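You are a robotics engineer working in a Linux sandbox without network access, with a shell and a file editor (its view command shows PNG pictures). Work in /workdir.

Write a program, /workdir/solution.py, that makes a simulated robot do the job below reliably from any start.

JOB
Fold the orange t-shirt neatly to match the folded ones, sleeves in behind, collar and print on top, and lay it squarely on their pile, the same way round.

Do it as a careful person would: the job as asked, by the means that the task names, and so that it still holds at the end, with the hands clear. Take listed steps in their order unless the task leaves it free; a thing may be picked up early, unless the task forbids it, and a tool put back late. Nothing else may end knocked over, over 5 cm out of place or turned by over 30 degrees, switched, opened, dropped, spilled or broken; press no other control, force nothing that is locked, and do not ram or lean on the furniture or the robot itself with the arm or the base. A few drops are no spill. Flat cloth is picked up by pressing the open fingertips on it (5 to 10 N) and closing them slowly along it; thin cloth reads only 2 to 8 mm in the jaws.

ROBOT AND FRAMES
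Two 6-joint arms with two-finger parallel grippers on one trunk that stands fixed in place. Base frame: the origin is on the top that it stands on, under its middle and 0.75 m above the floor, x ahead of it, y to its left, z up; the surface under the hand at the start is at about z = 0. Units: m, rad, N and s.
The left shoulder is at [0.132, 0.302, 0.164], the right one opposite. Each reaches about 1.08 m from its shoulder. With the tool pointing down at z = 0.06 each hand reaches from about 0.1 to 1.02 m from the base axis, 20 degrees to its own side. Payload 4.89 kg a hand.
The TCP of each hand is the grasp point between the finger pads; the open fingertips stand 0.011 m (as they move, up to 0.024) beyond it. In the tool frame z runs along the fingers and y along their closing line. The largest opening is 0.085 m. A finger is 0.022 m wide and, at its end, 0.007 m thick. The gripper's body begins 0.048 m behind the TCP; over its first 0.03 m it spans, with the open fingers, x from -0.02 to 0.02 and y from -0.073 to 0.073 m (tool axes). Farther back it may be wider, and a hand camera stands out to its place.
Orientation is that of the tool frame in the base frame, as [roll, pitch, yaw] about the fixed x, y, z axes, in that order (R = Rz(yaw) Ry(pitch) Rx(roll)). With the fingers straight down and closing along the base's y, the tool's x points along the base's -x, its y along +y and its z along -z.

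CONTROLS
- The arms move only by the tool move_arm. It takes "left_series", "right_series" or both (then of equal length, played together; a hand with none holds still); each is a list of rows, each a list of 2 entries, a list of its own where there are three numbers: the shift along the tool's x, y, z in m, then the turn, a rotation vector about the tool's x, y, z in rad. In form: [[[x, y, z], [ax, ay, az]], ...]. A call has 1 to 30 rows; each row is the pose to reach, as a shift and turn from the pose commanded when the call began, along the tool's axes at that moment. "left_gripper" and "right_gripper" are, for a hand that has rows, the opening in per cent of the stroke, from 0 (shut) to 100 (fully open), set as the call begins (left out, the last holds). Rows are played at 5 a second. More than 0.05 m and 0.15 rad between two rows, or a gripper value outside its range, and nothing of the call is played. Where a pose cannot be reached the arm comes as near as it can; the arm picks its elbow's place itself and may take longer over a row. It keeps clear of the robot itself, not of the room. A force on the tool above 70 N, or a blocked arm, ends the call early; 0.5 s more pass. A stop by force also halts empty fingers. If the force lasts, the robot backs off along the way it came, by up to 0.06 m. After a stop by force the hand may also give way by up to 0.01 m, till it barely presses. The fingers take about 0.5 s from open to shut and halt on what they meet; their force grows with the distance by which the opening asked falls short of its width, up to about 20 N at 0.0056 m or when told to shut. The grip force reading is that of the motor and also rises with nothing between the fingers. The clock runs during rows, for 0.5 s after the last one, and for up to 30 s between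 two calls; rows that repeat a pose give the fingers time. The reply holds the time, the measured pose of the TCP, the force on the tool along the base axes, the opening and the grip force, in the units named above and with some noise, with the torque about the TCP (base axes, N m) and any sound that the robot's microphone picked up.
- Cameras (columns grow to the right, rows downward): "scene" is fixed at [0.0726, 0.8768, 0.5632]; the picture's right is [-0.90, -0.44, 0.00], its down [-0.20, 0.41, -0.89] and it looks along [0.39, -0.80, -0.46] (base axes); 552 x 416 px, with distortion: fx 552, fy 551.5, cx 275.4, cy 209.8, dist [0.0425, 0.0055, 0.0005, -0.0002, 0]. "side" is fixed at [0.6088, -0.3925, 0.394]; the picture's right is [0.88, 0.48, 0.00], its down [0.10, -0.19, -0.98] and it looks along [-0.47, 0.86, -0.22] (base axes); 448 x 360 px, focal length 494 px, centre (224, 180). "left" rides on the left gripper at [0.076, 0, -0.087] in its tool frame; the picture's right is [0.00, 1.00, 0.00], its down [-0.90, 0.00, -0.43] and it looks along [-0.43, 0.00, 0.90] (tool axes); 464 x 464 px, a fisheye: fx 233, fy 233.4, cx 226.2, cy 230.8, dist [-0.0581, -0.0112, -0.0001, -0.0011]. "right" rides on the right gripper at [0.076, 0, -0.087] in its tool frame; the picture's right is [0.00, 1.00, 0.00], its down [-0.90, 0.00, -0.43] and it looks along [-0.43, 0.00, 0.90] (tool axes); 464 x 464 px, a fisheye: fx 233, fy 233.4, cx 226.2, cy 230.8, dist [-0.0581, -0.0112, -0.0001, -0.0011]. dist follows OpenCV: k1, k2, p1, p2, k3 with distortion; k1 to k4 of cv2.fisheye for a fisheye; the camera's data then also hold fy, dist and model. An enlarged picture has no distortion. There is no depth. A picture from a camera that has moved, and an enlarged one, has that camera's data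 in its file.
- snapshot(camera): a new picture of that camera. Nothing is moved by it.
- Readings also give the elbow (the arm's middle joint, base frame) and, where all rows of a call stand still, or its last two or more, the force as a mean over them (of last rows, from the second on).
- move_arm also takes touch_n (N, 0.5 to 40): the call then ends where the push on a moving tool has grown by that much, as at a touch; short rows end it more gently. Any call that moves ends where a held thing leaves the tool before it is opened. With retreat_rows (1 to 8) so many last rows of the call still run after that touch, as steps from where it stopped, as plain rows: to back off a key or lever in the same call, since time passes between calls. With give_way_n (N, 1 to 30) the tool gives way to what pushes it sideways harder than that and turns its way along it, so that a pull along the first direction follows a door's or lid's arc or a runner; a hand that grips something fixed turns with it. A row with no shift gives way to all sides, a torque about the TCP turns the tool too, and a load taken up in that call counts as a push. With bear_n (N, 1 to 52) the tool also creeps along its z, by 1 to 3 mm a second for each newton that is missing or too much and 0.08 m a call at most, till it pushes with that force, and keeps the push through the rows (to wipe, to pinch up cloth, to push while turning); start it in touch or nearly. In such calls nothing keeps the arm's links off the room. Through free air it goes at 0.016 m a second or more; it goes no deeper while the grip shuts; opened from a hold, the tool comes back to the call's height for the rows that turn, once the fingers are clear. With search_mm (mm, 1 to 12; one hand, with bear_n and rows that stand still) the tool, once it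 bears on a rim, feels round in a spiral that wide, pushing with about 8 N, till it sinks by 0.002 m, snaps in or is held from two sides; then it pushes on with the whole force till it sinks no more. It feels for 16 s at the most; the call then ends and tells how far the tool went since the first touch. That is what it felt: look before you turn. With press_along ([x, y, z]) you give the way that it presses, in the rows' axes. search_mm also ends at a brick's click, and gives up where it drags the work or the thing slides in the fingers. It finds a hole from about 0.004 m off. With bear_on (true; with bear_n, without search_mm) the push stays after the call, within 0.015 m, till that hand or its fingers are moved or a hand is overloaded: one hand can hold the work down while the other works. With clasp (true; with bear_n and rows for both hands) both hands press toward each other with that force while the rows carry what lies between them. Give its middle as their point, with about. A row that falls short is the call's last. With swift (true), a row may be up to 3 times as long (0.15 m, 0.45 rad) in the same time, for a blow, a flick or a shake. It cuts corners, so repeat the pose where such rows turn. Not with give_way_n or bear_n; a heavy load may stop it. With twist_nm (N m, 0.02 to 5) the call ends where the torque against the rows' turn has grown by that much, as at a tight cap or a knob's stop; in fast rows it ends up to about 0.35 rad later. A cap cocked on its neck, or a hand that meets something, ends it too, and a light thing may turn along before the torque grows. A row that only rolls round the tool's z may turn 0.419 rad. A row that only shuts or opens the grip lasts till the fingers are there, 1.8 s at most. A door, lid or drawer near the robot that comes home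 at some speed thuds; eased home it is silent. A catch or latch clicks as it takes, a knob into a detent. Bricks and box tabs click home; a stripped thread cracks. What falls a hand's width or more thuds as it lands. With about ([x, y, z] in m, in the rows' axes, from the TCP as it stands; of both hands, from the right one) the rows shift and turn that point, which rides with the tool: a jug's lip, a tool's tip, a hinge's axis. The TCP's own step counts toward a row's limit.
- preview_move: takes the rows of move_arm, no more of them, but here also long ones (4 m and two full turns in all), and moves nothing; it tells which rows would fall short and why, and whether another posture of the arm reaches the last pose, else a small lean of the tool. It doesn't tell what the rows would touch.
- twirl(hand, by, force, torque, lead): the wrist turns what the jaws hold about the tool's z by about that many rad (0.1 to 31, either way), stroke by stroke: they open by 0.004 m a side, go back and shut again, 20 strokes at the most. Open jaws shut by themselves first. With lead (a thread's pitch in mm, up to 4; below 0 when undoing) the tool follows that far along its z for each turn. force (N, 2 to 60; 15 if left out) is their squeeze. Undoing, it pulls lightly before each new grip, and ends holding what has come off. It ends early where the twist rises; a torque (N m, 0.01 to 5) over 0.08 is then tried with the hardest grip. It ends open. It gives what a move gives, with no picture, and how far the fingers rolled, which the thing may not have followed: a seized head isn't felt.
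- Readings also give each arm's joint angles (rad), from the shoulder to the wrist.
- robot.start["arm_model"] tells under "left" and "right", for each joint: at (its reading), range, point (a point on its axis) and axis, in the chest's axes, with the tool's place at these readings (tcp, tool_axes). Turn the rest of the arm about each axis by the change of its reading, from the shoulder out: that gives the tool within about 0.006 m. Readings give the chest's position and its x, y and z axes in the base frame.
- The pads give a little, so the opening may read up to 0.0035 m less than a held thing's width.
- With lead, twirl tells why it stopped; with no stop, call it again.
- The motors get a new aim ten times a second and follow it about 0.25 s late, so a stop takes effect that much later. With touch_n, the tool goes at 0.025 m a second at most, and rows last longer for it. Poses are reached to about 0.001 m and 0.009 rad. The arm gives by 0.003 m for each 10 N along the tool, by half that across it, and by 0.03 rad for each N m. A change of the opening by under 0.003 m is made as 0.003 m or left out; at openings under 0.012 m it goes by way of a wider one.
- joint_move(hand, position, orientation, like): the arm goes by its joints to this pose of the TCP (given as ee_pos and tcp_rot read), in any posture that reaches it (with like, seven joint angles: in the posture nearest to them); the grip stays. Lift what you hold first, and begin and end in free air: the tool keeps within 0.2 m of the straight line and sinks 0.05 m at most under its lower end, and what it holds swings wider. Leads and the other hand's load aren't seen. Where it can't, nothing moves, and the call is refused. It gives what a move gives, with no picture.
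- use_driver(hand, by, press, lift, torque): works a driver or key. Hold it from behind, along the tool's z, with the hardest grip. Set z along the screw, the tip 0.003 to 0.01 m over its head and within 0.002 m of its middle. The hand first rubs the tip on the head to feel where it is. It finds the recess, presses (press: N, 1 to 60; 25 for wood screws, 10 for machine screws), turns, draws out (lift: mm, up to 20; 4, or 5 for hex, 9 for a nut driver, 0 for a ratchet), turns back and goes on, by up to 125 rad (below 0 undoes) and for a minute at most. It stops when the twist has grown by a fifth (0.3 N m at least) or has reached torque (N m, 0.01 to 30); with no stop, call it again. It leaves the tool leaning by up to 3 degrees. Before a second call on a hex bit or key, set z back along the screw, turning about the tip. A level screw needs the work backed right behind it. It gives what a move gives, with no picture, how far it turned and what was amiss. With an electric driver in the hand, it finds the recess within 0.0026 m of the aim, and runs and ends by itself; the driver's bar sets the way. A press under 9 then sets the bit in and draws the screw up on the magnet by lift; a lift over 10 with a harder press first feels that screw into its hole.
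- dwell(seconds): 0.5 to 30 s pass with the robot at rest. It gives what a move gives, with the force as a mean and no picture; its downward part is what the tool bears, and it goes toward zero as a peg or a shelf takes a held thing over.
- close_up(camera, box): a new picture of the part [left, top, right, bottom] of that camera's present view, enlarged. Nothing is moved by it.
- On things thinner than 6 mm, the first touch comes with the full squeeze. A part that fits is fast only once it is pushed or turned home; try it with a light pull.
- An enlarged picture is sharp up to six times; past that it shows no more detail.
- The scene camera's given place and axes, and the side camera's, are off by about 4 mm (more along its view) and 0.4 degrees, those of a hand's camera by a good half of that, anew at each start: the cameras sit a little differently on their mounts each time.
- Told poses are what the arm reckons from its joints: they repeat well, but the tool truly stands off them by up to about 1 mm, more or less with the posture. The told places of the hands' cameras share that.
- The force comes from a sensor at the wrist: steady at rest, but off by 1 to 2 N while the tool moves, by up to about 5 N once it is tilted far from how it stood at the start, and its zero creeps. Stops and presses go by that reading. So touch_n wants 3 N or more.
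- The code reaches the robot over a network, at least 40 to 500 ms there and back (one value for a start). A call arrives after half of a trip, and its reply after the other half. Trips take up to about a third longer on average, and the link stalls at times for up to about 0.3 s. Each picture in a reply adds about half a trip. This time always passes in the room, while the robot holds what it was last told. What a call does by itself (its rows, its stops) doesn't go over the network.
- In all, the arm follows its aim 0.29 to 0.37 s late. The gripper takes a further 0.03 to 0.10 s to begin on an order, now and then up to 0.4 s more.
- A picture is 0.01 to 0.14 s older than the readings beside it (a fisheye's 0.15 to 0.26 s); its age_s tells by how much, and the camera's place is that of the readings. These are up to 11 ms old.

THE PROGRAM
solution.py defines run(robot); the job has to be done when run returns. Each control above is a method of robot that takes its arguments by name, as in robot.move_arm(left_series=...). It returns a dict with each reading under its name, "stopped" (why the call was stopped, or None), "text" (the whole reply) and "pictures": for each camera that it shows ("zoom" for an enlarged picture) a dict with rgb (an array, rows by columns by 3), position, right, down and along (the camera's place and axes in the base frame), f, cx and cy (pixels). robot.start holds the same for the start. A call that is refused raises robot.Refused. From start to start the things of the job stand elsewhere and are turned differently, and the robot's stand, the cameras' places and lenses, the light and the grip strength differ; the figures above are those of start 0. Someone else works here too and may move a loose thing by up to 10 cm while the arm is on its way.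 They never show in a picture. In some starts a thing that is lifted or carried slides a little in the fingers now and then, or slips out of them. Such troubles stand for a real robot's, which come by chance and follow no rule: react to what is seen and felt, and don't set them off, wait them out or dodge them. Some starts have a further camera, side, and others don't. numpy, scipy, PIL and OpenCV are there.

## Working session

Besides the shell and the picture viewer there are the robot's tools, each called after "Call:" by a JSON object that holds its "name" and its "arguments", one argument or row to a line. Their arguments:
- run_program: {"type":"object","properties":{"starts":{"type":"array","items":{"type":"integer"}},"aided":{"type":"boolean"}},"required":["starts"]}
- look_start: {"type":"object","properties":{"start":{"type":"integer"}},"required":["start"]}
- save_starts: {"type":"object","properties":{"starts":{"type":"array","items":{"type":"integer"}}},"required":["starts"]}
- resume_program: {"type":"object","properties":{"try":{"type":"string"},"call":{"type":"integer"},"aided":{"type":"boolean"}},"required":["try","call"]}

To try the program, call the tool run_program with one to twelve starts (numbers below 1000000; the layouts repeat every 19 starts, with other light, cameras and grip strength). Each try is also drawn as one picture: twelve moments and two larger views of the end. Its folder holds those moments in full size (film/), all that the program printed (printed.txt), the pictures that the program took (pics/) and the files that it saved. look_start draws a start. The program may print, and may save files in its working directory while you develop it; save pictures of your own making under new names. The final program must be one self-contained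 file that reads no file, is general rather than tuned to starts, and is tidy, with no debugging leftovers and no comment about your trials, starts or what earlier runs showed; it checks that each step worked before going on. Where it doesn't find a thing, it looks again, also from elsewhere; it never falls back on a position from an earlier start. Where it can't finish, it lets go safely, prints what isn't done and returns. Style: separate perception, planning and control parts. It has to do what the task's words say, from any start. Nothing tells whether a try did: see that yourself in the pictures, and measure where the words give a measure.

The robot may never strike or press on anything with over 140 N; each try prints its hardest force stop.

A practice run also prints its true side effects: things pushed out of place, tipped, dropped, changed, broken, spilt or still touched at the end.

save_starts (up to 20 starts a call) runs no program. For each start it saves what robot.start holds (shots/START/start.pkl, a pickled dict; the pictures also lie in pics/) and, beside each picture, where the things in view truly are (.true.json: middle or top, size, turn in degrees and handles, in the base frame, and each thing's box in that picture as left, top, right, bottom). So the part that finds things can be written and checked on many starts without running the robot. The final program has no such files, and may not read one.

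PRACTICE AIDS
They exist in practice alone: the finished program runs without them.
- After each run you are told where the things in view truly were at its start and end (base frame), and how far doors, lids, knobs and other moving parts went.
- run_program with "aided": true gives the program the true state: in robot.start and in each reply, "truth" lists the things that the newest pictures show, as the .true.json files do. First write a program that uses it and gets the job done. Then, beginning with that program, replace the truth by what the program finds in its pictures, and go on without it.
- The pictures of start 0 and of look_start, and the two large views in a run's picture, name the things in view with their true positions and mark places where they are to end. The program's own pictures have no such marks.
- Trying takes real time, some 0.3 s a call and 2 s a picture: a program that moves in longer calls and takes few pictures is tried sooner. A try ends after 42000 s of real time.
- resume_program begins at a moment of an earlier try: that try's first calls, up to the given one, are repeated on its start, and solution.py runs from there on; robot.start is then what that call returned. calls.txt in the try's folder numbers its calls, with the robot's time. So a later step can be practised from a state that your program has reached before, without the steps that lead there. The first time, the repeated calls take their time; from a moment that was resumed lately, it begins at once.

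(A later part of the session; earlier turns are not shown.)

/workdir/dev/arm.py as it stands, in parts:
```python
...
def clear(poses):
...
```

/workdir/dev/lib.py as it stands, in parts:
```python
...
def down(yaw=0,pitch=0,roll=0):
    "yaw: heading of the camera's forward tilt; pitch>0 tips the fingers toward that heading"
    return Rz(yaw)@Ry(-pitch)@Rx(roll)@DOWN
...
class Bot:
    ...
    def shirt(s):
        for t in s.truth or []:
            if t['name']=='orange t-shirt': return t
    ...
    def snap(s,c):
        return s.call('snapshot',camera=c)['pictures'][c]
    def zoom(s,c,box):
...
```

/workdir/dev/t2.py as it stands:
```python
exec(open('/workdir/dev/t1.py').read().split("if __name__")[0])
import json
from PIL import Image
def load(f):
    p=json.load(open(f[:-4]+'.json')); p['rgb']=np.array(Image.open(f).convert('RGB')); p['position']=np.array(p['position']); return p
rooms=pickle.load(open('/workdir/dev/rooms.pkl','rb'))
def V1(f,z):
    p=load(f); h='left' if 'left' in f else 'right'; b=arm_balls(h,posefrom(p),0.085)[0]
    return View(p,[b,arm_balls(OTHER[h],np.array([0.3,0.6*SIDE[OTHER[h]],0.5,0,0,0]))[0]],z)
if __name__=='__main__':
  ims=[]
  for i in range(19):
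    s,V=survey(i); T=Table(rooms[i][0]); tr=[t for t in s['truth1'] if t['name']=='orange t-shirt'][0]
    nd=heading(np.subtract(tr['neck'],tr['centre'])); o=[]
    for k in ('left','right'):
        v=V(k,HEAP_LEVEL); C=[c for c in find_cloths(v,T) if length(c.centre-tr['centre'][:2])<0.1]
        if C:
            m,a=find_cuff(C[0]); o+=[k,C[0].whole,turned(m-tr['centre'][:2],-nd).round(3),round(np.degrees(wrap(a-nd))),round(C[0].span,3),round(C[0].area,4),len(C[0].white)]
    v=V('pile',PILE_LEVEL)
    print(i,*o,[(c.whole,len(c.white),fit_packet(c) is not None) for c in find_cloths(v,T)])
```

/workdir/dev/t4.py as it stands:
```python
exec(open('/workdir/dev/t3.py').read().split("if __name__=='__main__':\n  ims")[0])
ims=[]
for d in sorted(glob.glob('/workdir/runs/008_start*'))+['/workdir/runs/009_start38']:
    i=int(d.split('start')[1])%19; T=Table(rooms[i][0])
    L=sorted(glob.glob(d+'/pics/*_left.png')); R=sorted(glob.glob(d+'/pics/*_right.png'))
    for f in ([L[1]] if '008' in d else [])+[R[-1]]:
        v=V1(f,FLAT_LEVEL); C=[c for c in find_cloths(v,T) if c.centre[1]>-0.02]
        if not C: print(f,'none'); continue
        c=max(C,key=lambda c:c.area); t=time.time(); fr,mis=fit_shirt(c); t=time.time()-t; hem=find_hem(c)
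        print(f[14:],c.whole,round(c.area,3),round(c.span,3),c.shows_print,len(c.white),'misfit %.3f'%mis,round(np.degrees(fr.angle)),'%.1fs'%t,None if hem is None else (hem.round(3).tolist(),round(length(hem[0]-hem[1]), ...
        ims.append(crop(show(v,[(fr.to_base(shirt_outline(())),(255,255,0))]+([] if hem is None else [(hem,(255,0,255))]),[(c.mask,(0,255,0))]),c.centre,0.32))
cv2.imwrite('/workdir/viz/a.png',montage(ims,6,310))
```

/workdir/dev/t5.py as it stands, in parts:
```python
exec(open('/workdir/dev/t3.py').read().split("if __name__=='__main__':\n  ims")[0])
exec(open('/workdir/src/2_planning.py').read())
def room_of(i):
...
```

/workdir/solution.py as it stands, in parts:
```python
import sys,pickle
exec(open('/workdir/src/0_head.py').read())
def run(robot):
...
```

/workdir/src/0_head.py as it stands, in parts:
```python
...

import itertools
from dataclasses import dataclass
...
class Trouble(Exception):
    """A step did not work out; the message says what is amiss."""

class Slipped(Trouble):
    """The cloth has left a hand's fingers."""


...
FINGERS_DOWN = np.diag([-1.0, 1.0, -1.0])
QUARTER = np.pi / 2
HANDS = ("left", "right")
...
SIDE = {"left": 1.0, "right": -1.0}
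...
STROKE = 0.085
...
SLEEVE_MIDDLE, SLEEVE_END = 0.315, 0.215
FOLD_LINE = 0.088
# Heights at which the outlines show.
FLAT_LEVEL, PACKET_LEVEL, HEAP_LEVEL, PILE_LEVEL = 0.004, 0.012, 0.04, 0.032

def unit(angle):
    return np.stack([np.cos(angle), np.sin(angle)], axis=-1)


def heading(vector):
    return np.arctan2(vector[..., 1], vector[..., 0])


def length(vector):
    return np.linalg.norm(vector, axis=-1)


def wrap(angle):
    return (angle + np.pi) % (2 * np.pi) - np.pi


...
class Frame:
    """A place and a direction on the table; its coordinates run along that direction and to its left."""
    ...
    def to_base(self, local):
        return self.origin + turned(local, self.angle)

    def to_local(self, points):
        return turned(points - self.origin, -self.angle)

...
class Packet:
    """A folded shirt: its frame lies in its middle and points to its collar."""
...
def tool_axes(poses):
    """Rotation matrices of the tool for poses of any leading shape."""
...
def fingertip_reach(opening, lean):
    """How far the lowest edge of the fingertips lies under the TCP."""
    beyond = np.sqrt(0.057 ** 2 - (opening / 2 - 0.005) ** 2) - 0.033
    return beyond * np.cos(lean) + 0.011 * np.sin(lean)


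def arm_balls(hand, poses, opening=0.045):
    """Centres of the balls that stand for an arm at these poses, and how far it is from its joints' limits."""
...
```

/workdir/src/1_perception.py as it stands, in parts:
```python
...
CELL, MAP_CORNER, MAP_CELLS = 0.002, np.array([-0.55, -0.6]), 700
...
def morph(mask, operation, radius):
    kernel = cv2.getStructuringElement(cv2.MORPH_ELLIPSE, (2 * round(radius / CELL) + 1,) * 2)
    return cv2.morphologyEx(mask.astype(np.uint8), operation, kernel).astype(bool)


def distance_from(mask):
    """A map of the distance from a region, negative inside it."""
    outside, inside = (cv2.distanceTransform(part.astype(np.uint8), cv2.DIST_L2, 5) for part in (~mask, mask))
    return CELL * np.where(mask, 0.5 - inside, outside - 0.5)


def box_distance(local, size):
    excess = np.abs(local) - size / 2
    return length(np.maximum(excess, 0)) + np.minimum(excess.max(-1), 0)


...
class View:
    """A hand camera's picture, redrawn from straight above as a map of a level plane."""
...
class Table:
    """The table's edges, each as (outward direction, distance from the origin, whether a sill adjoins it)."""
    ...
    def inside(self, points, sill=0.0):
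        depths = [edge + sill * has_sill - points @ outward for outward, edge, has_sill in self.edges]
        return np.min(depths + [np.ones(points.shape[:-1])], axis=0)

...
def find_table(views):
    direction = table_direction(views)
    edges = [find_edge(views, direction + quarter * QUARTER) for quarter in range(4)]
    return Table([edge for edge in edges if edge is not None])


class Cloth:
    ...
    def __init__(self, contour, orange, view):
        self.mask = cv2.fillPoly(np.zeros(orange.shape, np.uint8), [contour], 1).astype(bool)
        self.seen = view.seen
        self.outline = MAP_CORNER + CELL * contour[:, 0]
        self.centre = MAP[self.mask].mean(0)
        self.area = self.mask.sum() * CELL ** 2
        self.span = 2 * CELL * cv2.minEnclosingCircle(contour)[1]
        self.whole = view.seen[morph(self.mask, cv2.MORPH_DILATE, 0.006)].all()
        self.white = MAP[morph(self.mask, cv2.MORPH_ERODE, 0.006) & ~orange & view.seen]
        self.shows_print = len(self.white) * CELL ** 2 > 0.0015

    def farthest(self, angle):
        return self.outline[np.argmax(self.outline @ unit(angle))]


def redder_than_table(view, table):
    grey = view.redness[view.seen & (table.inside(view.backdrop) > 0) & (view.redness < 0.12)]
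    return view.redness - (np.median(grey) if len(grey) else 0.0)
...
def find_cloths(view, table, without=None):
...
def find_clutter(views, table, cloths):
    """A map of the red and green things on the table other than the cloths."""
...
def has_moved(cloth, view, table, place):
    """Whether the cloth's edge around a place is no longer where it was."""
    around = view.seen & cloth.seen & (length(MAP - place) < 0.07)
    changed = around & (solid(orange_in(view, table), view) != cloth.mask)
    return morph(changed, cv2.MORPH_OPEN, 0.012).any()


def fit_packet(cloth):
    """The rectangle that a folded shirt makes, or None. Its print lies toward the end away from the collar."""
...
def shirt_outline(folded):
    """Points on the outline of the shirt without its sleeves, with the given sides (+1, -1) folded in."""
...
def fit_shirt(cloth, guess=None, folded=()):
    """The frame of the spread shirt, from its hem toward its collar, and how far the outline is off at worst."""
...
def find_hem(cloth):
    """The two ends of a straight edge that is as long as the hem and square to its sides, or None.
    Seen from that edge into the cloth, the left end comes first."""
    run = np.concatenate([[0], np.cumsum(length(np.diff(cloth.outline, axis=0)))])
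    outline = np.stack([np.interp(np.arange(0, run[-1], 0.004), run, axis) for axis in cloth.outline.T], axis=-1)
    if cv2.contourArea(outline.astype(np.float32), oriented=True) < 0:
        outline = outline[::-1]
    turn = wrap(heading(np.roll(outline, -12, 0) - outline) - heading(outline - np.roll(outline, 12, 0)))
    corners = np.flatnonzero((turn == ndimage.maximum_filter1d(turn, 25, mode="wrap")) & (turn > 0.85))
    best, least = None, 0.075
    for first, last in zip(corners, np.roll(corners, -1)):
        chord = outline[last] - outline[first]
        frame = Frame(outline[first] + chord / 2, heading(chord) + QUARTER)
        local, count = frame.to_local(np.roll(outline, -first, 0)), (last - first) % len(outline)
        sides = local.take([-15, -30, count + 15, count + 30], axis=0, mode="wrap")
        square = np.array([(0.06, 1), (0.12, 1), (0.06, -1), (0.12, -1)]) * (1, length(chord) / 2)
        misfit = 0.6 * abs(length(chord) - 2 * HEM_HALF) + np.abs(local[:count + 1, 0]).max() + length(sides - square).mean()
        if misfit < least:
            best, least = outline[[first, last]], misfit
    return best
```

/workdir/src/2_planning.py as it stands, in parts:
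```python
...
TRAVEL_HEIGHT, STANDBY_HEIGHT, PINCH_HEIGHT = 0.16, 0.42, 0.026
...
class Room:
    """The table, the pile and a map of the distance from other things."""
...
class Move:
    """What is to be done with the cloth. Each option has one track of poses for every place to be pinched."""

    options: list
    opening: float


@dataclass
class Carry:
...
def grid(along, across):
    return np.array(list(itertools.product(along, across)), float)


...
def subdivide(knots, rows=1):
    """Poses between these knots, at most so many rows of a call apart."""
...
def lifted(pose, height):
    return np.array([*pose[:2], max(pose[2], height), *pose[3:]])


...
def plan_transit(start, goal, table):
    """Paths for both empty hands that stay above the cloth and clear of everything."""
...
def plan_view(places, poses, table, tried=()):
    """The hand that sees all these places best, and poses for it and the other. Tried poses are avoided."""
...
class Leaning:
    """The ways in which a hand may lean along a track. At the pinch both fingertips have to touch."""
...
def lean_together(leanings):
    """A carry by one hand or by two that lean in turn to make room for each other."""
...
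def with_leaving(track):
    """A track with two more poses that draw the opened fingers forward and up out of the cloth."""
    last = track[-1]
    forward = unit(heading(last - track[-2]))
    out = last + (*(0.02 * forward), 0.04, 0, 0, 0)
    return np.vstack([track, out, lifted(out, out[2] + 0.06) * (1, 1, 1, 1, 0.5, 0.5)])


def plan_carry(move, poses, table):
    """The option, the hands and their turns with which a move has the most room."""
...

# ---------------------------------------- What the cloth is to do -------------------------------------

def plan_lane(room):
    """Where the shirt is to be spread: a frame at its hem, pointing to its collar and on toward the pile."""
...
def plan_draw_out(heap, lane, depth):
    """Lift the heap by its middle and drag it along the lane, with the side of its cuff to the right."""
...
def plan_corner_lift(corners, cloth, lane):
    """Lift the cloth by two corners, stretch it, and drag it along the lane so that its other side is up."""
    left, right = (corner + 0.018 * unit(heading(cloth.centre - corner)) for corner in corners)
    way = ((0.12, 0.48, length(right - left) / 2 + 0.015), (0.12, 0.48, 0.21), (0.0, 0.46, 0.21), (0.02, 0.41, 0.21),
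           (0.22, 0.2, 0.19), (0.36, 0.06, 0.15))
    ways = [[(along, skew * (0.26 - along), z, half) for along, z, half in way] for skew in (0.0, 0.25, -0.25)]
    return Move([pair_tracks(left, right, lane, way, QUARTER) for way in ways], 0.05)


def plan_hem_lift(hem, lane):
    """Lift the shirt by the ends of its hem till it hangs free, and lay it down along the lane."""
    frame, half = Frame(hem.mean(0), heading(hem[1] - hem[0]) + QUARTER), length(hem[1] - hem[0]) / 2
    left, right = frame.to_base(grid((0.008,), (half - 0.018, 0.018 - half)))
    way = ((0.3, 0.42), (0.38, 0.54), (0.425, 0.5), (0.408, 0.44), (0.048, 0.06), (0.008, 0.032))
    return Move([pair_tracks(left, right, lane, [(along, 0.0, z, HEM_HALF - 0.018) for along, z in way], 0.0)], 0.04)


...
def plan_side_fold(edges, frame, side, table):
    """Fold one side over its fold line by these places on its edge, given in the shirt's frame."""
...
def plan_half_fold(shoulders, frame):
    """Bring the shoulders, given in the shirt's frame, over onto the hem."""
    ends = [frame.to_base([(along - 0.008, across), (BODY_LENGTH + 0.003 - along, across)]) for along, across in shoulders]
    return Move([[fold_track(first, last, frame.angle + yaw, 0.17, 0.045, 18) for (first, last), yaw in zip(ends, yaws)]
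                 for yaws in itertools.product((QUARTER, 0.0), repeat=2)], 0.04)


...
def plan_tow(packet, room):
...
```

```bash
cd /workdir; for s in 13 35 43 31 38; do echo == $s; grep -E '^#|TRUTH' runs/008_start$s/printed.txt | sed -n '6,40p' | grep -vE '^#(8|9|1[012]) ' | cut -c1-190 | sed 's/F=//g; s/, /,/g' | awk 'NR<=16' ; done
```

```text
== 13
  TRUTH c [0.471,0.164,0.02] own [[0.45,0.145,0.007],[0.458,0.131,0.021],[0.348,0.253,0.003],[0.45,0.103,0.001]] neck [0.358,0.164,0.009] open 0.27 top 0.063
#6 t=21.2 (7s) l [0.3626,0.2422,0.1496] o=0.0853 [0.1,-0.3,0.3] r [0.456,0.1203,0.15] o=0.0853 [0.4,0.3,-0.4] 
  TRUTH c [0.33,0.098,0.446] own [[0.325,0.027,0.474],[0.329,0.015,0.492],[0.329,0.342,0.479],[0.322,-0.011,0.457]] neck [0.291,0.104,0.397] open 0.2 top 0.501
#13 t=29.2 (44s) l [0.3291,0.3367,0.4995] o=0.0065 [0.1,-19.8,0.2] r [0.3285,-0.0074,0.501] o=0.0081 [1.1,19.6,-0.6] 
  TRUTH c [0.33,0.093,0.449] own [[0.325,0.018,0.474],[0.329,0.005,0.492],[0.33,0.35,0.475],[0.322,-0.021,0.457]] neck [0.292,0.103,0.404] open 0.2 top 0.501
#17 t=34.0 (160s) l [0.6294,0.3334,0.0312] o=0.0065 [-0.4,-12.5,1.9] r [0.6291,-0.0021,0.0406] o=0.0083 [-5.0,12.4,15.7] 
  TRUTH c [0.606,0.094,0.015] own [[0.624,0.023,0.015],[0.63,0.011,0.032],[0.63,0.347,0.007],[0.61,-0.013,0.01]] neck [0.549,0.106,0.032] open 0.23 top 0.066
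#18 t=38.2 (39s) l [0.4997,0.4998,0.3495] o=0.0593 [0.4,-0.2,-0.6] r [0.469,0.1603,0.386] o=0.0595 [0.4,0.2,-0.8] 
#19 t=39.4 (2s) r [0.4691,0.1603,0.3861] o=0.0853 [0.5,-0.4,-0.7] 
  TRUTH c [0.61,0.069,0.018] own [[0.615,0.014,0.038],[0.639,0.013,0.037],[0.669,0.287,0.001],[0.605,-0.019,0.019]] neck [0.538,0.074,0.018] open 0.27 top 0.056
== 35
  TRUTH c [0.467,0.165,0.021] own [[0.453,0.143,0.012],[0.465,0.143,0.029],[0.299,0.258,0.017],[0.45,0.109,0.001]] neck [0.365,0.17,0.005] open 0.3 top 0.062
#6 t=20.1 (7s) l [0.3148,0.2492,0.1507] o=0.0853 [0.0,0.1,0.6] r [0.4549,0.1261,0.15] o=0.0853 [1.1,-0.7,0.3] 
  TRUTH c [0.333,0.08,0.437] own [[0.329,0.021,0.471],[0.333,0.025,0.48],[0.329,0.338,0.486],[0.325,-0.015,0.459]] neck [0.289,0.092,0.408] open 0.2 top 0.497
#14 t=29.4 (53s) l [0.3303,0.3389,0.4976] o=0.0036 [-0.3,-13.5,0.3] r [0.3286,-0.011,0.4985] o=0.0076 [0.3,13.5,-0.3] 
  TRUTH c [0.33,0.076,0.44] own [[0.329,0.012,0.47],[0.332,0.017,0.48],[0.329,0.348,0.487],[0.325,-0.025,0.459]] neck [0.27,0.09,0.436] open 0.23 top 0.496
#18 t=34.0 (164s) l [0.6289,0.3349,0.0283] o=0.0040 [-1.4,-7.6,3.3] r [0.6289,-0.0038,0.0357] o=0.0080 [-5.0,7.7,13.9] 
  TRUTH c [0.598,0.078,0.016] own [[0.627,0.019,0.01],[0.634,0.024,0.017],[0.628,0.344,0.017],[0.612,-0.017,0.009]] neck [0.556,0.089,0.036] open 0.25 top 0.073
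#19 t=38.1 (58s) l [0.5004,0.4994,0.3478] o=0.0592 [0.0,-0.3,0.0] r [0.4688,0.1591,0.3971] o=0.0592 [0.2,-0.3,-0.7] 
#20 t=39.2 (3s) r [0.4689,0.159,0.397] o=0.0853 [0.3,-0.4,-0.6] 
  TRUTH c [0.592,0.057,0.019] own [[0.612,0.012,0.024],[0.628,0.021,0.018],[0.646,0.259,0.014],[0.593,-0.023,0.019]] neck [0.536,0.07,0.023] open 0.26 top 0.068
== 43
  TRUTH c [0.469,0.161,0.022] own [[0.487,0.157,0.002],[0.478,0.153,0.019],[0.3,0.24,0.009],[0.449,0.112,0.001]] neck [0.371,0.17,0.005] open 0.27 top 0.087
#6 t=20.9 (8s) l [0.3159,0.2327,0.1506] o=0.0853 [-0.3,0.0,0.2] r [0.4558,0.1286,0.1499] o=0.0853 [-0.2,-0.1,0.0] 
  TRUTH c [0.332,0.076,0.416] own [[0.328,0.054,0.463],[0.294,0.118,0.197],[0.321,0.329,0.469],[0.323,-0.014,0.46]] neck [0.299,0.084,0.41] open 0.18 top 0.503
#13 t=29.0 (34s) l [0.3287,0.3394,0.5012] o=0.0020 [-0.6,-14.0,-0.5] r [0.3294,-0.0097,0.5008] o=0.0064 [0.5,13.5,-0.1] 
  TRUTH c [0.334,0.074,0.419] own [[0.33,0.049,0.465],[0.311,0.128,0.203],[0.321,0.338,0.469],[0.323,-0.023,0.46]] neck [0.31,0.085,0.415] open 0.19 top 0.502
#17 t=34.0 (143s) l [0.6294,0.3349,0.0311] o=0.0020 [-0.7,-8.8,0.7] r [0.6295,-0.0045,0.0373] o=0.0067 [-3.9,8.1,10.0] 
  TRUTH c [0.577,0.074,0.012] own [[0.619,0.051,0.005],[0.364,0.108,0.012],[0.62,0.334,0.003],[0.613,-0.015,0.007]] neck [0.567,0.088,0.024] open 0.4 top 0.07
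#18 t=38.1 (46s) l [0.4998,0.5,0.3502] o=0.0597 [0.0,-0.1,-0.3] r [0.4695,0.16,0.4] o=0.0597 [0.2,-0.1,-0.2] 
#19 t=39.3 (2s) r [0.4699,0.1599,0.4] o=0.0853 [0.3,0.0,-0.4] 
  TRUTH c [0.577,0.043,0.016] own [[0.612,0.032,0.027],[0.372,0.112,0.012],[0.701,0.093,-0.009],[0.605,-0.021,0.019]] neck [0.575,0.074,0.026] open 0.34 top 0.057
== 31
  TRUTH c [0.447,0.176,0.018] own [[0.441,0.123,0.002],[0.43,0.196,0.002],[0.33,0.236,0.001],[0.404,0.07,0.001]] neck [0.327,0.265,0.014] open 0.3 top 0.055
#6 t=22.2 (6s) l [0.3458,0.2277,0.1502] o=0.0847 [0.4,0.3,-0.6] r [0.4098,0.0869,0.1493] o=0.0851 [1.2,-0.3,-0.1] 
  TRUTH c [0.343,0.031,0.27] own [[0.365,-0.039,0.186],[0.272,0.037,0.051],[0.378,0.053,0.087],[0.333,-0.011,0.457]] neck [0.294,0.061,0.285] open 0.14 top 0.472
#14 t=31.2 (30s) l [0.3321,0.3362,0.4774] o=0.0000 [-0.3,-0.7,-0.4] r [0.334,-0.0093,0.4768] o=0.0063 [0.1,0.3,-0.9] 
#15 t=32.1 (23s) l [0.3324,0.3491,0.4774] o=0.0000 [0.2,-0.4,0.1] r [0.334,-0.0219,0.4761] o=0.0063 [0.4,0.6,-0.3] 
#16 t=33.0 (22s) l [0.3324,0.3619,0.4773] o=0.0000 [-0.3,-0.2,-0.4] r [0.3334,-0.0348,0.4764] o=0.0063 [0.9,0.8,-0.7] 
#17 t=33.9 (21s) l [0.3324,0.3739,0.4771] o=0.0000 [-0.3,-0.2,-0.3] r [0.3333,-0.0472,0.4769] o=0.0063 [0.6,0.8,-0.5] 
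#18 t=34.8 (21s) l [0.3317,0.3868,0.477] o=0.0000 [-0.3,-0.4,-0.2] r [0.3339,-0.0596,0.4763] o=0.0063 [0.8,0.1,-0.8] 
#19 t=35.7 (22s) l [0.3317,0.3992,0.4769] o=0.0000 [-0.1,-0.2,-1.5] r [0.334,-0.0722,0.4766] o=0.0063 [0.4,0.9,-1.1] 
#20 t=36.6 (25s) l [0.3317,0.4114,0.4771] o=0.0000 [-0.4,-0.5,-0.5] r [0.3339,-0.0845,0.477] o=0.0063 [0.5,0.5,-0.9] 
#21 t=37.5 (20s) l [0.3319,0.4247,0.4768] o=0.0000 [0.1,0.1,-0.4] r [0.3334,-0.097,0.4763] o=0.0063 [0.8,0.3,-1.3] 
  TRUTH c [0.341,-0.065,0.27] own [[0.334,-0.142,0.188],[0.279,-0.055,0.049],[0.368,-0.017,0.084],[0.332,-0.111,0.457]] neck [0.283,-0.028,0.288] open 0.14 top 0.472
#25 t=42.1 (113s) l [0.6295,0.419,0.0298] o=0.0000 [-0.9,0.4,-0.6] r [0.6295,-0.0911,0.0323] o=0.0063 [-2.9,0.1,7.2] 
  TRUTH c [0.463,-0.056,0.019] own [[0.4,-0.137,0.015],[0.253,-0.049,0.043],[0.305,0.004,0.027],[0.628,-0.105,0.012]] neck [0.479,0.042,0.014] open 0.36 top 0.065
#26 t=46.3 (30s) l [0.4996,0.4999,0.3493] o=0.0592 [0.2,0.1,-1.1] r [0.4696,0.1605,0.4003] o=0.0598 [0.5,0.7,0.1] 
#27 t=47.6 (2s) r [0.4699,0.1601,0.4002] o=0.0851 [1.0,0.3,-0.2] 
== 38
  TRUTH c [0.457,0.175,0.022] own [[0.445,0.101,0.002],[0.456,0.17,0.013],[0.31,0.254,0.01],[0.382,0.084,0.001]] neck [0.374,0.19,0.005] open 0.29 top 0.07
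#6 t=18.8 (8s) l [0.3257,0.2461,0.1501] o=0.0852 [-0.2,-0.2,0.6] r [0.3927,0.0981,0.15] o=0.0852 [0.0,-0.4,0.4] 
  TRUTH c [0.335,0.138,0.359] own [[0.326,-0.041,0.196],[0.339,0.254,0.143],[0.329,0.344,0.48],[0.329,-0.016,0.469]] neck [0.257,0.151,0.369] open 0.24 top 0.498
#13 t=26.0 (33s) l [0.3302,0.3422,0.4995] o=0.0028 [0.0,-1.0,0.6] r [0.3302,-0.0127,0.4999] o=0.0048 [-0.2,0.0,0.0] 
#14 t=26.9 (29s) l [0.3303,0.3551,0.5002] o=0.0028 [-0.5,-0.6,-0.1] r [0.3301,-0.0245,0.4996] o=0.0048 [0.2,0.5,-0.3] 
#15 t=27.8 (27s) l [0.3295,0.3672,0.5003] o=0.0028 [0.2,-1.4,0.2] r [0.3299,-0.0374,0.5] o=0.0048 [-0.1,1.1,-0.4] 
#16 t=28.6 (29s) l [0.3296,0.3793,0.5001] o=0.0028 [-0.3,-3.4,0.0] r [0.3293,-0.0493,0.4997] o=0.0048 [-0.1,3.8,0.1] 
  TRUTH c [0.33,0.136,0.392] own [[0.336,-0.023,0.202],[0.336,0.266,0.185],[0.329,0.393,0.48],[0.329,-0.065,0.469]] neck [0.302,0.156,0.405] open 0.17 top 0.498
#20 t=33.1 (156s) l [0.6289,0.3744,0.0296] o=0.0028 [-1.2,-1.6,1.2] r [0.6296,-0.0448,0.032] o=0.0048 [-2.0,2.2,4.8] 
  TRUTH c [0.546,0.136,0.006] own [[0.361,-0.03,0.002],[0.344,0.271,0.006],[0.628,0.388,0.01],[0.627,-0.061,0.004]] neck [0.536,0.158,0.006] open 0.67 top 0.031
#21 t=37.2 (45s) l [0.4997,0.5003,0.3502] o=0.0600 [0.2,0.2,0.7] r [0.4695,0.1599,0.3998] o=0.0596 [0.1,-0.3,-0.2] 
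#22 t=38.2 (3s) r [0.4704,0.1592,0.3996] o=0.0852 [-0.3,-0.6,0.0] 
  TRUTH c [0.546,0.131,0.006] own [[0.36,-0.032,0.002],[0.348,0.272,0.006],[0.631,0.378,0.012],[0.616,-0.06,0.013]] neck [0.535,0.153,0.006] open 0.68 top 0.034
```

```bash
cd /workdir; python - <<'E'
s=open('src/0_head.py').read()
s=s.replace('''class Slipped(Trouble):
    """The cloth has left a hand's fingers."""
''','''class Moved(Trouble):
    """The cloth no longer lies where it was seen."""
''')
open('src/0_head.py','w').write(s)

s=open('src/1_perception.py').read()
s=s.replace('''        self.whole = view.seen[morph(self.mask, cv2.MORPH_DILATE, 0.006)].all()
''','''        self.unseen = 1 - view.seen[morph(self.mask, cv2.MORPH_DILATE, 0.006) & ~self.mask].mean()
''')
s=s.replace('''        return self.outline[np.argmax(self.outline @ unit(angle))]
''','''        return self.outline[np.argmax(self.outline @ unit(angle))]

    def surroundings(self, margin):
        return np.array([self.farthest(angle) + margin * unit(angle) for angle in np.arange(16) * np.pi / 8])
''')
s=s.replace('''    Seen from that edge into the cloth, the left end comes first."""
''','''    Seen from that edge into the cloth, the left end comes first."""
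    if cloth.area < 0.068:
        return None
''')
s=s.rstrip('\n')+'''


def side_edges(cloth, frame, side):
    """The hem's corner and the sleeve's end on one side of the spread shirt, in its frame."""
    outline = frame.to_local(cloth.outline)
    corner = outline[np.argmax(outline @ (-1, side))] + (0.012, 0.0)
    sleeve = outline[np.abs(outline[:, 0] - SLEEVE_MIDDLE) < 0.025]
    return [corner, sleeve[np.argmax(side * sleeve[:, 1])]]


def overhangs(cloth, frame, side):
    """Where cloth sticks out beyond the fold line of one side: at most one place on each half, in its frame."""
    outline = frame.to_local(cloth.outline)
    beyond = outline[side * outline[:, 1] > FOLD_LINE + 0.018]
    if not len(beyond):
        return []
    farthest = beyond[np.argmax(side * beyond[:, 1])]
    others = beyond[np.abs(beyond[:, 0] - farthest[0]) > 0.2]
    return [farthest] + ([others[np.argmax(side * others[:, 1])]] if len(others) else [])


def shoulder_edges(cloth, frame):
    """The upper edge of the narrow-folded shirt on both sides of its collar, in its frame."""
    outline = frame.to_local(cloth.outline)
    return [(outline[np.abs(outline[:, 1] - across) < 0.004, 0].max(initial=0.38), across)
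            for across in (FOLD_LINE - 0.018, 0.018 - FOLD_LINE)]


'''
open('src/1_perception.py','w').write(s)

s=open('src/2_planning.py').read()
s=s.replace('''    options: list
    opening: float
''','''    options: list
    opening: float
    stretch: bool = False
    undo_on_slip: bool = False
''')
s=s.replace("for way in ways], 0.05)","for way in ways], 0.05, stretch=True)")
s=s.replace("repeat=2)], 0.04)","repeat=2)], 0.04, undo_on_slip=True)")
s=s.replace('''# ---------------------------------------- What the cloth''','''def narrowed(paths, apart, table):
    """These paths of both hands, drawn together wherever they are farther apart than given."""
    middle, half = (paths["left"] + paths["right"]) / 2, (paths["left"] - paths["right"]) / 2
    half[:, :2] *= np.minimum(apart / 2 / length(half[:, :2]), 1.0)[:, None]
    return lean_together({hand: Leaning(hand, middle + SIDE[hand] * half, table) for hand in HANDS}).paths


# ---------------------------------------- What the cloth''')
open('src/2_planning.py','w').write(s)
E
sed -i 's/\.whole/.unseen<0.02/g' dev/t2.py dev/t4.py
cat > src/3_control.py <<'E'
# ======================================================================================================
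# Control
# ======================================================================================================

EMPTY, PINCH_FORCE, TAUT_FORCE = 0.0008, 6.0, 3.0


def part(paths, rows):
    return {hand: path[rows] for hand, path in paths.items()}


def raised(poses, by):
    return {hand: pose + (0, 0, by, 0, 0, 0) for hand, pose in poses.items()}


class Arms:
    """Both arms and their grippers, moved through poses in the base frame."""

    def __init__(self, robot):
        self.robot, self.reading = robot, robot.start
        self.poses = {hand: self.measured(hand) for hand in HANDS}

    def measured(self, hand):
        axes = Rotation.from_euler("xyz", self.reading[f"{hand}_tcp_rot"]).as_matrix()
        lean = np.arccos(np.clip(-axes[2, 2], -1, 1)) * unit(heading(-axes[:, 2]))
        upright = FINGERS_DOWN @ tool_axes(np.array([0, 0, 0, 0, *lean])).T @ axes
        joints = self.reading[f"{hand}_joint angles"]
        roughly = SIDE[hand] * (joints[6] - joints[0])
        return np.array([*self.reading[f"{hand}_ee_pos"], roughly + wrap(heading(-upright[:, 0]) - roughly), *lean])

    def opening(self, hand):
        return self.reading[f"{hand}_opening"]

    def push(self, hand):
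        return self.reading[f"{hand}_force"][2]

    def view(self, hand, level):
        picture = self.robot.snapshot(camera=hand)["pictures"][hand]
        return View(picture, [arm_balls(arm, self.poses[arm], self.opening(arm))[0] for arm in HANDS], level)

    def play(self, paths, opening, manner):
        """One call through as many of these rows as it takes. Returns how many were played."""
        series = {}
        for hand, rows in paths.items():
            axes = tool_axes(self.poses[hand])
            turns = Rotation.from_matrix(axes.T @ tool_axes(rows)).as_rotvec()
            series[hand] = np.stack([(rows[:, :3] - self.poses[hand][:3]) @ axes, turns], axis=1)
        jumps = np.max([length(np.diff(rows[:, 1], axis=0)) for rows in series.values()], axis=0) > 0.149
        count = min(1 + np.argmax([*jumps, True]), 30)
        call = {f"{hand}_series": rows[:count].tolist() for hand, rows in series.items()}
        if opening is not None:
            call |= {f"{hand}_gripper": 100 * opening / STROKE for hand in paths}
        self.reading = self.robot.move_arm(**call, **manner)
        measured = {hand: self.measured(hand) for hand in paths}
        if self.reading["stopped"]:
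            count = 1 + np.argmin(sum(length(paths[hand][:count] - measured[hand]) for hand in paths))
        for hand, rows in paths.items():
            pose, error = rows[count - 1].copy(), measured[hand] - rows[count - 1]
            if self.reading["stopped"] or "bear_n" in manner or length(error[:3]) > 0.004:
                pose[:3] = measured[hand][:3]
            if length(error[3:]) > 0.02:
                pose[3:] = measured[hand][3:]
            self.poses[hand] = pose
        return count

    def follow(self, paths, opening=None, **manner):
        """Moves the hands through their knots. Returns None, or what is left of the paths after a stop."""
        hands, knots = list(paths), np.stack([np.atleast_2d(path) for path in paths.values()], axis=1)
        while len(knots):
            knots = subdivide([[self.poses[hand] for hand in hands], *knots])[1:]
            count = self.play(dict(zip(hands, knots.swapaxes(0, 1))), opening, manner)
            if self.reading["stopped"]:
                return dict(zip(hands, knots[min(count, len(knots) - 1):].swapaxes(0, 1)))
            knots, opening = knots[count:], None
        return None

    def hold(self, hands, opening=None, **manner):
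        self.follow({hand: self.poses[hand] for hand in hands}, opening, **manner)

    def travel(self, goal, table, opening):
        """Takes the empty hands to these poses and lets them come to rest."""
        for _ in range(2):
            paths = plan_transit(self.poses, goal, table)
            self.follow({hand: np.vstack([path[1:], path[-1]]) for hand, path in paths.items()}, opening)
            if all(length(self.poses[hand][:3] - pose[:3]) < 0.02 for hand, pose in goal.items()):
                return
        raise Trouble("a hand could not get to its place")

    def pinch(self, poses, opening, force):
        """Presses the open fingertips on flat cloth and closes them along it."""
        unloaded = {hand: self.push(hand) for hand in poses}
        heights = {hand: fingertip_reach(opening, length(pose[4:])) + 0.002 for hand, pose in poses.items()}
        self.follow({hand: [(*pose[:2], heights[hand] + above, *pose[3:]) for above in (0.012, 0.0)]
                     for hand, pose in poses.items()}, opening)
        light = [hand for hand in poses if self.push(hand) - unloaded[hand] < force / 2]
        if light:
            self.hold(light, bear_n=force)
        self.follow(raised({hand: self.poses[hand] for hand in poses}, 0.002), 0.0)

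    def grasp(self, poses, opening):
        """Takes the cloth at these poses, a heap as it stands and flat cloth by pinching."""
        empty = poses
        for attempt in range(3):
            if attempt:
                self.follow(raised(empty, 0.02), opening)
            if min(pose[2] for pose in poses.values()) > 2 * PINCH_HEIGHT:
                self.follow(raised(empty, -0.025 * attempt))
                self.hold(empty, 0.0)
            else:
                self.pinch(empty, opening, PINCH_FORCE + 2 * attempt)
            empty = {hand: pose for hand, pose in poses.items() if self.opening(hand) < EMPTY}
            if not empty:
                return
        self.hold(poses, opening)
        self.follow(raised(poses, 0.09))
        raise Trouble("the fingers came up empty")

    def convey(self, paths, give_up=False):
        """Carries the cloth along these paths. Returns whether every hand has kept it."""
        rest, kept = self.follow(paths), True
        while rest is not None:
            if "left the tool" not in self.reading["stopped"]:
                raise Trouble("a hand was stopped on its way")
            if give_up:
                return False
            rest, kept = self.follow(rest), False
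        return kept and all(self.opening(hand) > EMPTY for hand in paths)

    def stretch(self, paths, table):
        """Lifts the cloth and draws the hands apart till it is taut. Returns the rest of the paths for that width."""
        apart = length((paths["left"] - paths["right"])[:, :2])
        top, widest = np.argmax(paths["left"][:, 2]), np.argmax(apart > apart.max() - 1e-6)
        if self.convey(part(paths, slice(top + 1))) and widest > top:
            self.follow(part(paths, slice(top + 1, widest + 1)), touch_n=TAUT_FORCE)
        taut = length((self.poses["left"] - self.poses["right"])[:2])
        return narrowed(part(paths, slice(max(top, widest), None)), max(taut - 0.02, 0.16), table)

    def carry(self, carry, move, table):
        """Takes the cloth, carries it and lets it go. Returns whether it stayed in the fingers."""
        self.grasp(part(carry.paths, 1), move.opening)
        paths = part(carry.paths, slice(2, None))
        if move.stretch:
            paths = self.stretch(paths, table)
        kept = self.convey(part(paths, slice(-2)), give_up=move.undo_on_slip)
        if move.undo_on_slip and not kept:
            hand, path = next(iter(carry.paths.items()))
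            reached = np.argmin(length(path[1:-2, :3] - self.poses[hand][:3])) + 1
            paths = {hand: with_leaving(np.vstack([self.poses[hand], path[max(reached - 1, 1):0:-1] + (0, 0, 0.004, 0, 0, 0)]))
                     for hand, path in carry.paths.items()}
            self.convey(part(paths, slice(-2)))
        self.hold(paths, 0.85 * move.opening)
        self.follow(part(paths, slice(-2, None)))
        return kept

    def let_go(self):
        """Lowers whatever the hands hold onto the table, opens them and lifts them clear."""
        holding = [hand for hand in HANDS if EMPTY < self.opening(hand) < 0.02]
        if holding:
            self.follow({hand: self.poses[hand] * (1, 1, 0, 1, 1, 1) + (0, 0, 0.07, 0, 0, 0) for hand in holding})
            self.hold(holding, 0.05)
        self.follow({hand: lifted(pose, TRAVEL_HEIGHT) for hand, pose in self.poses.items()})


# ======================================================================================================
# The job
# ======================================================================================================

LOOKOUTS = {"left": [(0.36, 0.36, 0.42, 0, 0, 0)], "right": [(0.3, 0.04, 0.42, 0, 0, 0)]}
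LOOKOUT_BEHIND = {"right": [(0.22, -0.12, 0.45, 0, 0.09, 0), (0.1, -0.16, 0.46, 0, 0.26, 0)]}
LOOKING_OPENING = 0.05


class Job:
    """The steps of the job. Each looks first, and the next look checks what it did."""

    def __init__(self, robot):
        self.arms = Arms(robot)
        self.table = self.room = self.lane = self.shirt = None
        self.trust_next_look = False

    def look(self, places, level, tried=()):
        hand, poses = plan_view(places, self.arms.poses, self.table, tried)
        self.arms.travel(poses, self.table, LOOKING_OPENING)
        return self.arms.view(hand, level), poses[hand]

    def find(self, places, level, without=None):
        """The cloth nearest to these places. Where it is missing or partly hidden, it looks from elsewhere."""
        found, tried = [], []
        for _ in range(3):
            view, pose = self.look(places, level, tried)
            middle, tried = places.mean(0), tried + [pose]
            cloths = [cloth for cloth in find_cloths(view, self.table, without) if length(cloth.centre - middle) < 0.35]
            if not cloths:
                places = middle + 1.4 * (places - middle)
                continue
            found.append(min(cloths, key=lambda cloth: length(cloth.centre - middle)))
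            if found[-1].unseen < 0.02:
                break
            places = found[-1].surroundings(0.05)
        if not found:
            raise Trouble("the cloth is nowhere to be seen")
        return min(found, key=lambda cloth: cloth.unseen)

    def find_shirt(self, places, level=FLAT_LEVEL):
        self.shirt = self.find(places, level, self.room.pile)
        return self.shirt

    def find_pile(self):
        for margin in (0.03, 0.1):
            pile = fit_packet(self.find(self.room.pile.corners(margin), PILE_LEVEL))
            if pile is not None:
                self.room.pile = pile
                return
        raise Trouble("the pile could not be made out")

    def overview(self):
        views = []
        for lookouts in (LOOKOUTS, LOOKOUT_BEHIND):
            self.arms.follow({hand: knots + knots[-1:] for hand, knots in lookouts.items()}, STROKE)
            views += [self.arms.view(hand, 0.0) for hand in lookouts]
        return views

    def survey(self):
        """Finds the table, the pile, the shirt and what else lies about, and picks the lane."""
        views = self.overview()
        self.table = find_table(views)
        glimpses = sorted((cloth for view in views for cloth in find_cloths(view, self.table)), key=lambda cloth: cloth.unseen)
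        around = [place for place in 0.4 * unit(np.arange(8) * np.pi / 4) if self.table.inside(place) > 0]
        spots = [cloth.surroundings(0.02) for cloth in glimpses] + [place + grid(*[(-0.2, 0.2)] * 2) for place in around]
        pile, known = None, []
        for spot in spots:
            if (pile is None or self.shirt is None) and all(length(spot.mean(0) - cloth.centre) > 0.12 for cloth in known):
                with contextlib.suppress(Trouble):
                    known.append(self.find(spot, PILE_LEVEL))
                    packet = fit_packet(known[-1])
                    pile, self.shirt = pile or packet, self.shirt or (None if packet else known[-1])
        if pile is None or self.shirt is None:
            raise Trouble("the pile was not found" if pile is None else "the shirt was not found")
        self.room = Room(self.table, pile, distance_from(find_clutter(views, self.table, glimpses)))
        self.lane = plan_lane(self.room)

    def perform(self, move, level=FLAT_LEVEL):
        """Makes a move, unless the shirt turns out to have been shifted. Returns whether it went as planned."""
        carry = plan_carry(move, self.arms.poses, self.table)
        self.arms.travel(part(carry.paths, 0) | carry.standby, self.table, move.opening)
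        hand, path = next(iter(carry.paths.items()))
        if not self.trust_next_look and has_moved(self.shirt, self.arms.view(hand, level), self.table, path[1, :2]):
            self.trust_next_look = True
            raise Moved("the shirt was shifted")
        self.trust_next_look = False
        return self.arms.carry(carry, move, self.table)

    def spreading_move(self, cloth):
        if cloth.span < 0.26:
            return plan_draw_out(cloth, self.lane, 0.09), HEAP_LEVEL
        hem = find_hem(cloth)
        if hem is not None:
            return plan_hem_lift(hem, self.lane), FLAT_LEVEL
        corners = [cloth.farthest(self.lane.angle + np.pi - side * QUARTER / 2) for side in (1, -1)]
        return plan_corner_lift(corners, cloth, self.lane), FLAT_LEVEL

    def spread(self):
        """Works the shirt till it lies flat and face down. Returns its frame."""
        whole_lane = self.lane.to_base(grid((-0.02, 0.15, 0.32), (-0.23, 0.23)).tolist() + [(0.46, -0.15), (0.46, 0.15)])
        for _ in range(8):
            frame, misfit = fit_shirt(self.shirt)
            if misfit < 0.015 and not self.shirt.shows_print:
                return frame
            try:
                self.perform(*self.spreading_move(self.shirt))
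                self.find_shirt(whole_lane)
            except Moved:
                self.find_shirt(self.shirt.surroundings(0.08), HEAP_LEVEL if self.shirt.span < 0.26 else FLAT_LEVEL)
        raise Trouble("the shirt could not be spread flat")

    def fold_sides(self, frame):
        """Folds both sides and their sleeves onto the back. Returns the shirt's frame."""
        for side, folded in ((1, (1,)), (-1, (1, -1))):
            edges = side_edges(self.shirt, frame, side)
            for _ in range(4):
                with contextlib.suppress(Moved):
                    self.perform(plan_side_fold(edges, frame, side, self.table))
                frame, misfit = fit_shirt(self.find_shirt(self.shirt.surroundings(0.02)), frame, folded)
                edges = overhangs(self.shirt, frame, side)
                if not edges:
                    break
            if misfit > 0.03:
                raise Trouble("the sides could not be folded in")
        return frame

    def fold_in_half(self, frame):
        """Folds the upper half over the lower one. Returns the packet."""
        for _ in range(3):
            places = self.shirt.surroundings(0.03)
            with contextlib.suppress(Moved):
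                if self.perform(plan_half_fold(shoulder_edges(self.shirt, frame), frame)):
                    places = frame.to_base(grid((-0.04, 0.26), (-0.12, 0.12)))
            packet = fit_packet(self.find_shirt(places, PACKET_LEVEL))
            if packet is not None:
                return packet
            frame, misfit = fit_shirt(self.shirt, frame, (1, -1))
            if misfit > 0.025:
                break
        raise Trouble("the shirt could not be folded in half")

    def stack(self, packet):
        """Draws the packet onto the pile and checks that it lies squarely on it."""
        self.find_pile()
        self.perform(plan_tow(packet, self.room), PACKET_LEVEL)
        pile = self.room.pile
        top = fit_packet(self.find(pile.corners(0.04), STACKED_LEVEL))
        if top is None or box_distance(pile.frame.to_local(top.corners()), pile.size).max() > 0.03:
            raise Trouble("the shirt does not lie squarely on the pile")


def run(robot):
    job = Job(robot)
    try:
        job.survey()
        job.stack(job.fold_in_half(job.fold_sides(job.spread())))
    except (Trouble, robot.Refused) as trouble:
        job.arms.let_go()
        print(f"Not done: {trouble}.")
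E
sed -i 's/^import itertools/import contextlib\nimport itertools/; s/^FLAT_LEVEL, PACKET_LEVEL, HEAP_LEVEL, PILE_LEVEL = 0.004, 0.012, 0.04, 0.032/FLAT_LEVEL, PACKET_LEVEL, HEAP_LEVEL, PILE_LEVEL, STACKED_LEVEL = 0.004, 0.012, 0.04, 0.032, 0.05/' src/0_head.py
cat > dev/wrap.py <<'E'


# ---- development wrapper ----
import os as _os, sys as _sys, time as _time, pickle as _pickle, traceback as _tb, functools as _ft
_log=None; _n=[0]; _truth=[None]; _marks=[]; _imgs=[]; _job=[None]; _t=[0.0]
def _p(*a): print(*a,file=_log,flush=True)
def _r(x,n=3): return np.round(np.asarray(x,float),n).tolist()
class _Proxy:
    def __init__(s,r): s._r=r; s.start=r.start; s.Refused=r.Refused
    def __getattr__(s,name):
        f=getattr(s._r,name)
        def g(**k):
            t=_time.time(); _n[0]+=1
            try: r=f(**k)
            except Exception as e: _p('#%d REFUSED'%_n[0],name,e); raise
            if r.get('truth') is not None: _truth[0]=r['truth']
            if 't' in r: _t[0]=r['t']
            if name=='move_arm':
                hs=[h for h in HANDS if h+'_series' in k]
                extra=[l[:260] for l in r['text'].split('\n') if not l.startswith(('t:','left_','right_','chest')) and 'joints allow' not in l and l!=r['stopped']]
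                _p('  #%d t=%.1f (%.0fs) n=%d'%(_n[0],r['t'],_time.time()-t,len(k[hs[0]+'_series'])),*['%s=%s'%(a,v if isinstance(v,bool) else round(v,1)) for a,v in k.items() if 'series' not in a and a!='right_gripper' or a=='right_gripper' and len(hs)==1],
                   *['%s %s o=%.4f F=%s'%(h[0],_r(r[h+'_ee_pos']),r[h+'_opening'],r[h+'_force']) for h in hs],'STOP '+r['stopped'][:110] if r['stopped'] else '',*['NOTE '+e for e in extra if e.strip()])
            return r
        return g
def _tr():
    for t in _truth[0] or []:
        if t['name']=='orange t-shirt': _p('TRUTH c',t['centre'],'own',t.get('own_corners'),'neck',t.get('neck'),'open',t.get('lies_open'),'top',t.get('top_z'))
        elif 'folded' in t['name']: _p('PILE',{k:v for k,v in t.items() if k in('centre','top_z','turn','neck','corners')})
def _px(p): return tuple(int(round(v)) for v in (np.asarray(p)-MAP_CORNER)/CELL)
def _save():
    if not _imgs: return
    im,c,label,k=_imgs[-1]; im=im.transpose(1,0,2)[::-1,::-1]; x,y=_px(c); R,C=MAP_CELLS-1-x,MAP_CELLS-1-y; r=160
    im=np.pad(im,((r,r),(r,r),(0,0)))[R:R+2*r,C:C+2*r].copy(); cv2.putText(im,'%s #%d'%(label,k),(3,14),0,0.5,(0,255,255),1)
    cv2.imwrite('v%02d.png'%len(_imgs),im)
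def _mark(P,col,rad=1):
    if _imgs:
        for p in np.atleast_2d(P): cv2.circle(_imgs[-1][0],_px(p),rad,col,-1)
        _save()
def _wrap(owner,name,after=None,before=None):
    f=getattr(owner,name) if not isinstance(owner,dict) else owner[name]
    @_ft.wraps(f)
    def g(*a,**k):
        if before: before(*a,**k)
        t=_time.process_time()
        try: r=f(*a,**k)
        except Trouble as e: _p('TROUBLE in',name,':',e); raise
        if after: after(r,_time.process_time()-t,*a,**k)
        return r
    if isinstance(owner,dict): owner[name]=g
    else: setattr(owner,name,g)
_G=globals(); _views={}
def _after_cloths(r,dt,view,*a,**k):
    for c in r: _views[id(c)]=view
    while len(_views)>12: _views.pop(next(iter(_views)))
def _after_find(c,dt,*a,**k):
    v=_views[id(c)]; im=v.rgb[:,:,::-1].astype(np.uint8).copy(); im[~v.seen]=im[~v.seen]//2+np.uint8([60,0,0])
    for p in c.outline[::3]: im[_px(p)[::-1]]=(0,255,0)
    _imgs.append((im,c.centre,_os.getcwd().split('start')[-1],_n[0])); _save()
    _p('FOUND v%02d #%d c=%s area=%.3f span=%.3f unseen=%.2f white=%d'%(len(_imgs),_n[0],_r(c.centre),c.area,c.span,c.unseen,len(c.white))); _tr()
    j=_job[0]
    if j.room is not None: _pickle.dump((j.table.edges,j.room.pile.frame.origin,j.room.pile.frame.angle,j.room.pile.size,j.room.clutter.astype(np.float16),j.lane.origin,j.lane.angle),open('room.pkl','wb'))
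def _after_fit(r,dt,cloth,guess=None,folded=()):
    _p('FIT',folded,_r(r[0].origin),round(np.degrees(r[0].angle),1),'misfit %.3f'%r[1])
    if r[1]<0.05: _mark(r[0].to_base(shirt_outline(folded)),(255,255,0),0)
def _after_packet(r,dt,*a,**k):
    _p('PACKET',r and (_r(r.frame.origin),round(float(np.degrees(r.frame.angle)),1),_r(r.size)))
    if r: _mark(r.corners(),(255,255,0),2)
def _after_carry(c,dt,*a):
    _p('CARRY cost %.1f gap %.3f cpu %.1f'%(c.cost,c.gap,dt),*['%s %s yaw %.0f lean %s'%(h[0],_r(p[1,:2]),np.degrees(p[1,3]),_r(p[1,4:],2)) for h,p in c.paths.items()])
    for h,p in c.paths.items(): _mark(p[1,:2],(255,0,255) if h=='left' else (255,0,0),3)
_wrap(_G,'find_cloths',_after_cloths); _wrap(Job,'find',_after_find); _wrap(_G,'fit_shirt',_after_fit); _wrap(_G,'fit_packet',_after_packet); _wrap(_G,'plan_carry',_after_carry)
_wrap(_G,'find_table',lambda r,dt,*a:_p('TABLE',['%.0f:%.3f%s'%(np.degrees(heading(n)),d,'w'*w) for n,d,w in r.edges]))
_wrap(_G,'plan_lane',lambda r,dt,*a:_p('LANE',_r(r.origin),round(np.degrees(r.angle))))
_wrap(_G,'plan_view',lambda r,dt,*a:_p('  view',r[0],_r(r[1][r[0]],2),'cpu %.1f'%dt))
_wrap(_G,'plan_transit',lambda r,dt,*a:dt>0.3 and _p('  transit cpu %.1f'%dt))
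_wrap(_G,'has_moved',lambda r,dt,*a:r and _p('MOVED?'))
for _name in [k for k in list(_G) if k.startswith('plan_') and k not in('plan_carry','plan_view','plan_transit','plan_lane','plan_standby')]:
    _wrap(_G,_name,before=(lambda nm:lambda *a,**k:_p('STEP',nm,'after #%d t=%.0f'%(_n[0],_t[0])))(_name))
for _name in('grasp','travel','convey'): _wrap(Arms,_name)
_init=Job.__init__
def _newinit(s,r): _init(s,r); _job[0]=s
Job.__init__=_newinit
def _restore(job,path):
    e,o,a,sz,cl,lo,la=_pickle.load(open(path,'rb')); job.table=Table(e); job.room=Room(job.table,Packet(Frame(o,a),sz),cl.astype(np.float32)); job.lane=Frame(lo,la)
_run=run
def run(robot):
    global _log
    _log=open('log.txt','w'); t=_time.time(); _p(_time.ctime())
    try: (_G.get('_resume') or _run)(_Proxy(robot))
    except Exception: _p(_tb.format_exc()); print('CRASH')
    print('%.0f s real, t=%.0f'%(_time.time()-t,_t[0]))
E
cat > build.sh <<'E'
#!/bin/bash
# usage: build.sh [dev [extra file]]
cd /workdir; cat src/[0-9]_*.py > solution.py
[ "$1" = dev ] && cat dev/wrap.py $2 >> solution.py
python -c "import ast;ast.parse(open('solution.py').read())"; wc -l solution.py
E
chmod +x build.sh; ./build.sh dev; python -m pyflakes solution.py 2>&1 | head
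```

```text
1297 solution.py
python3.13: No module named pyflakes
```

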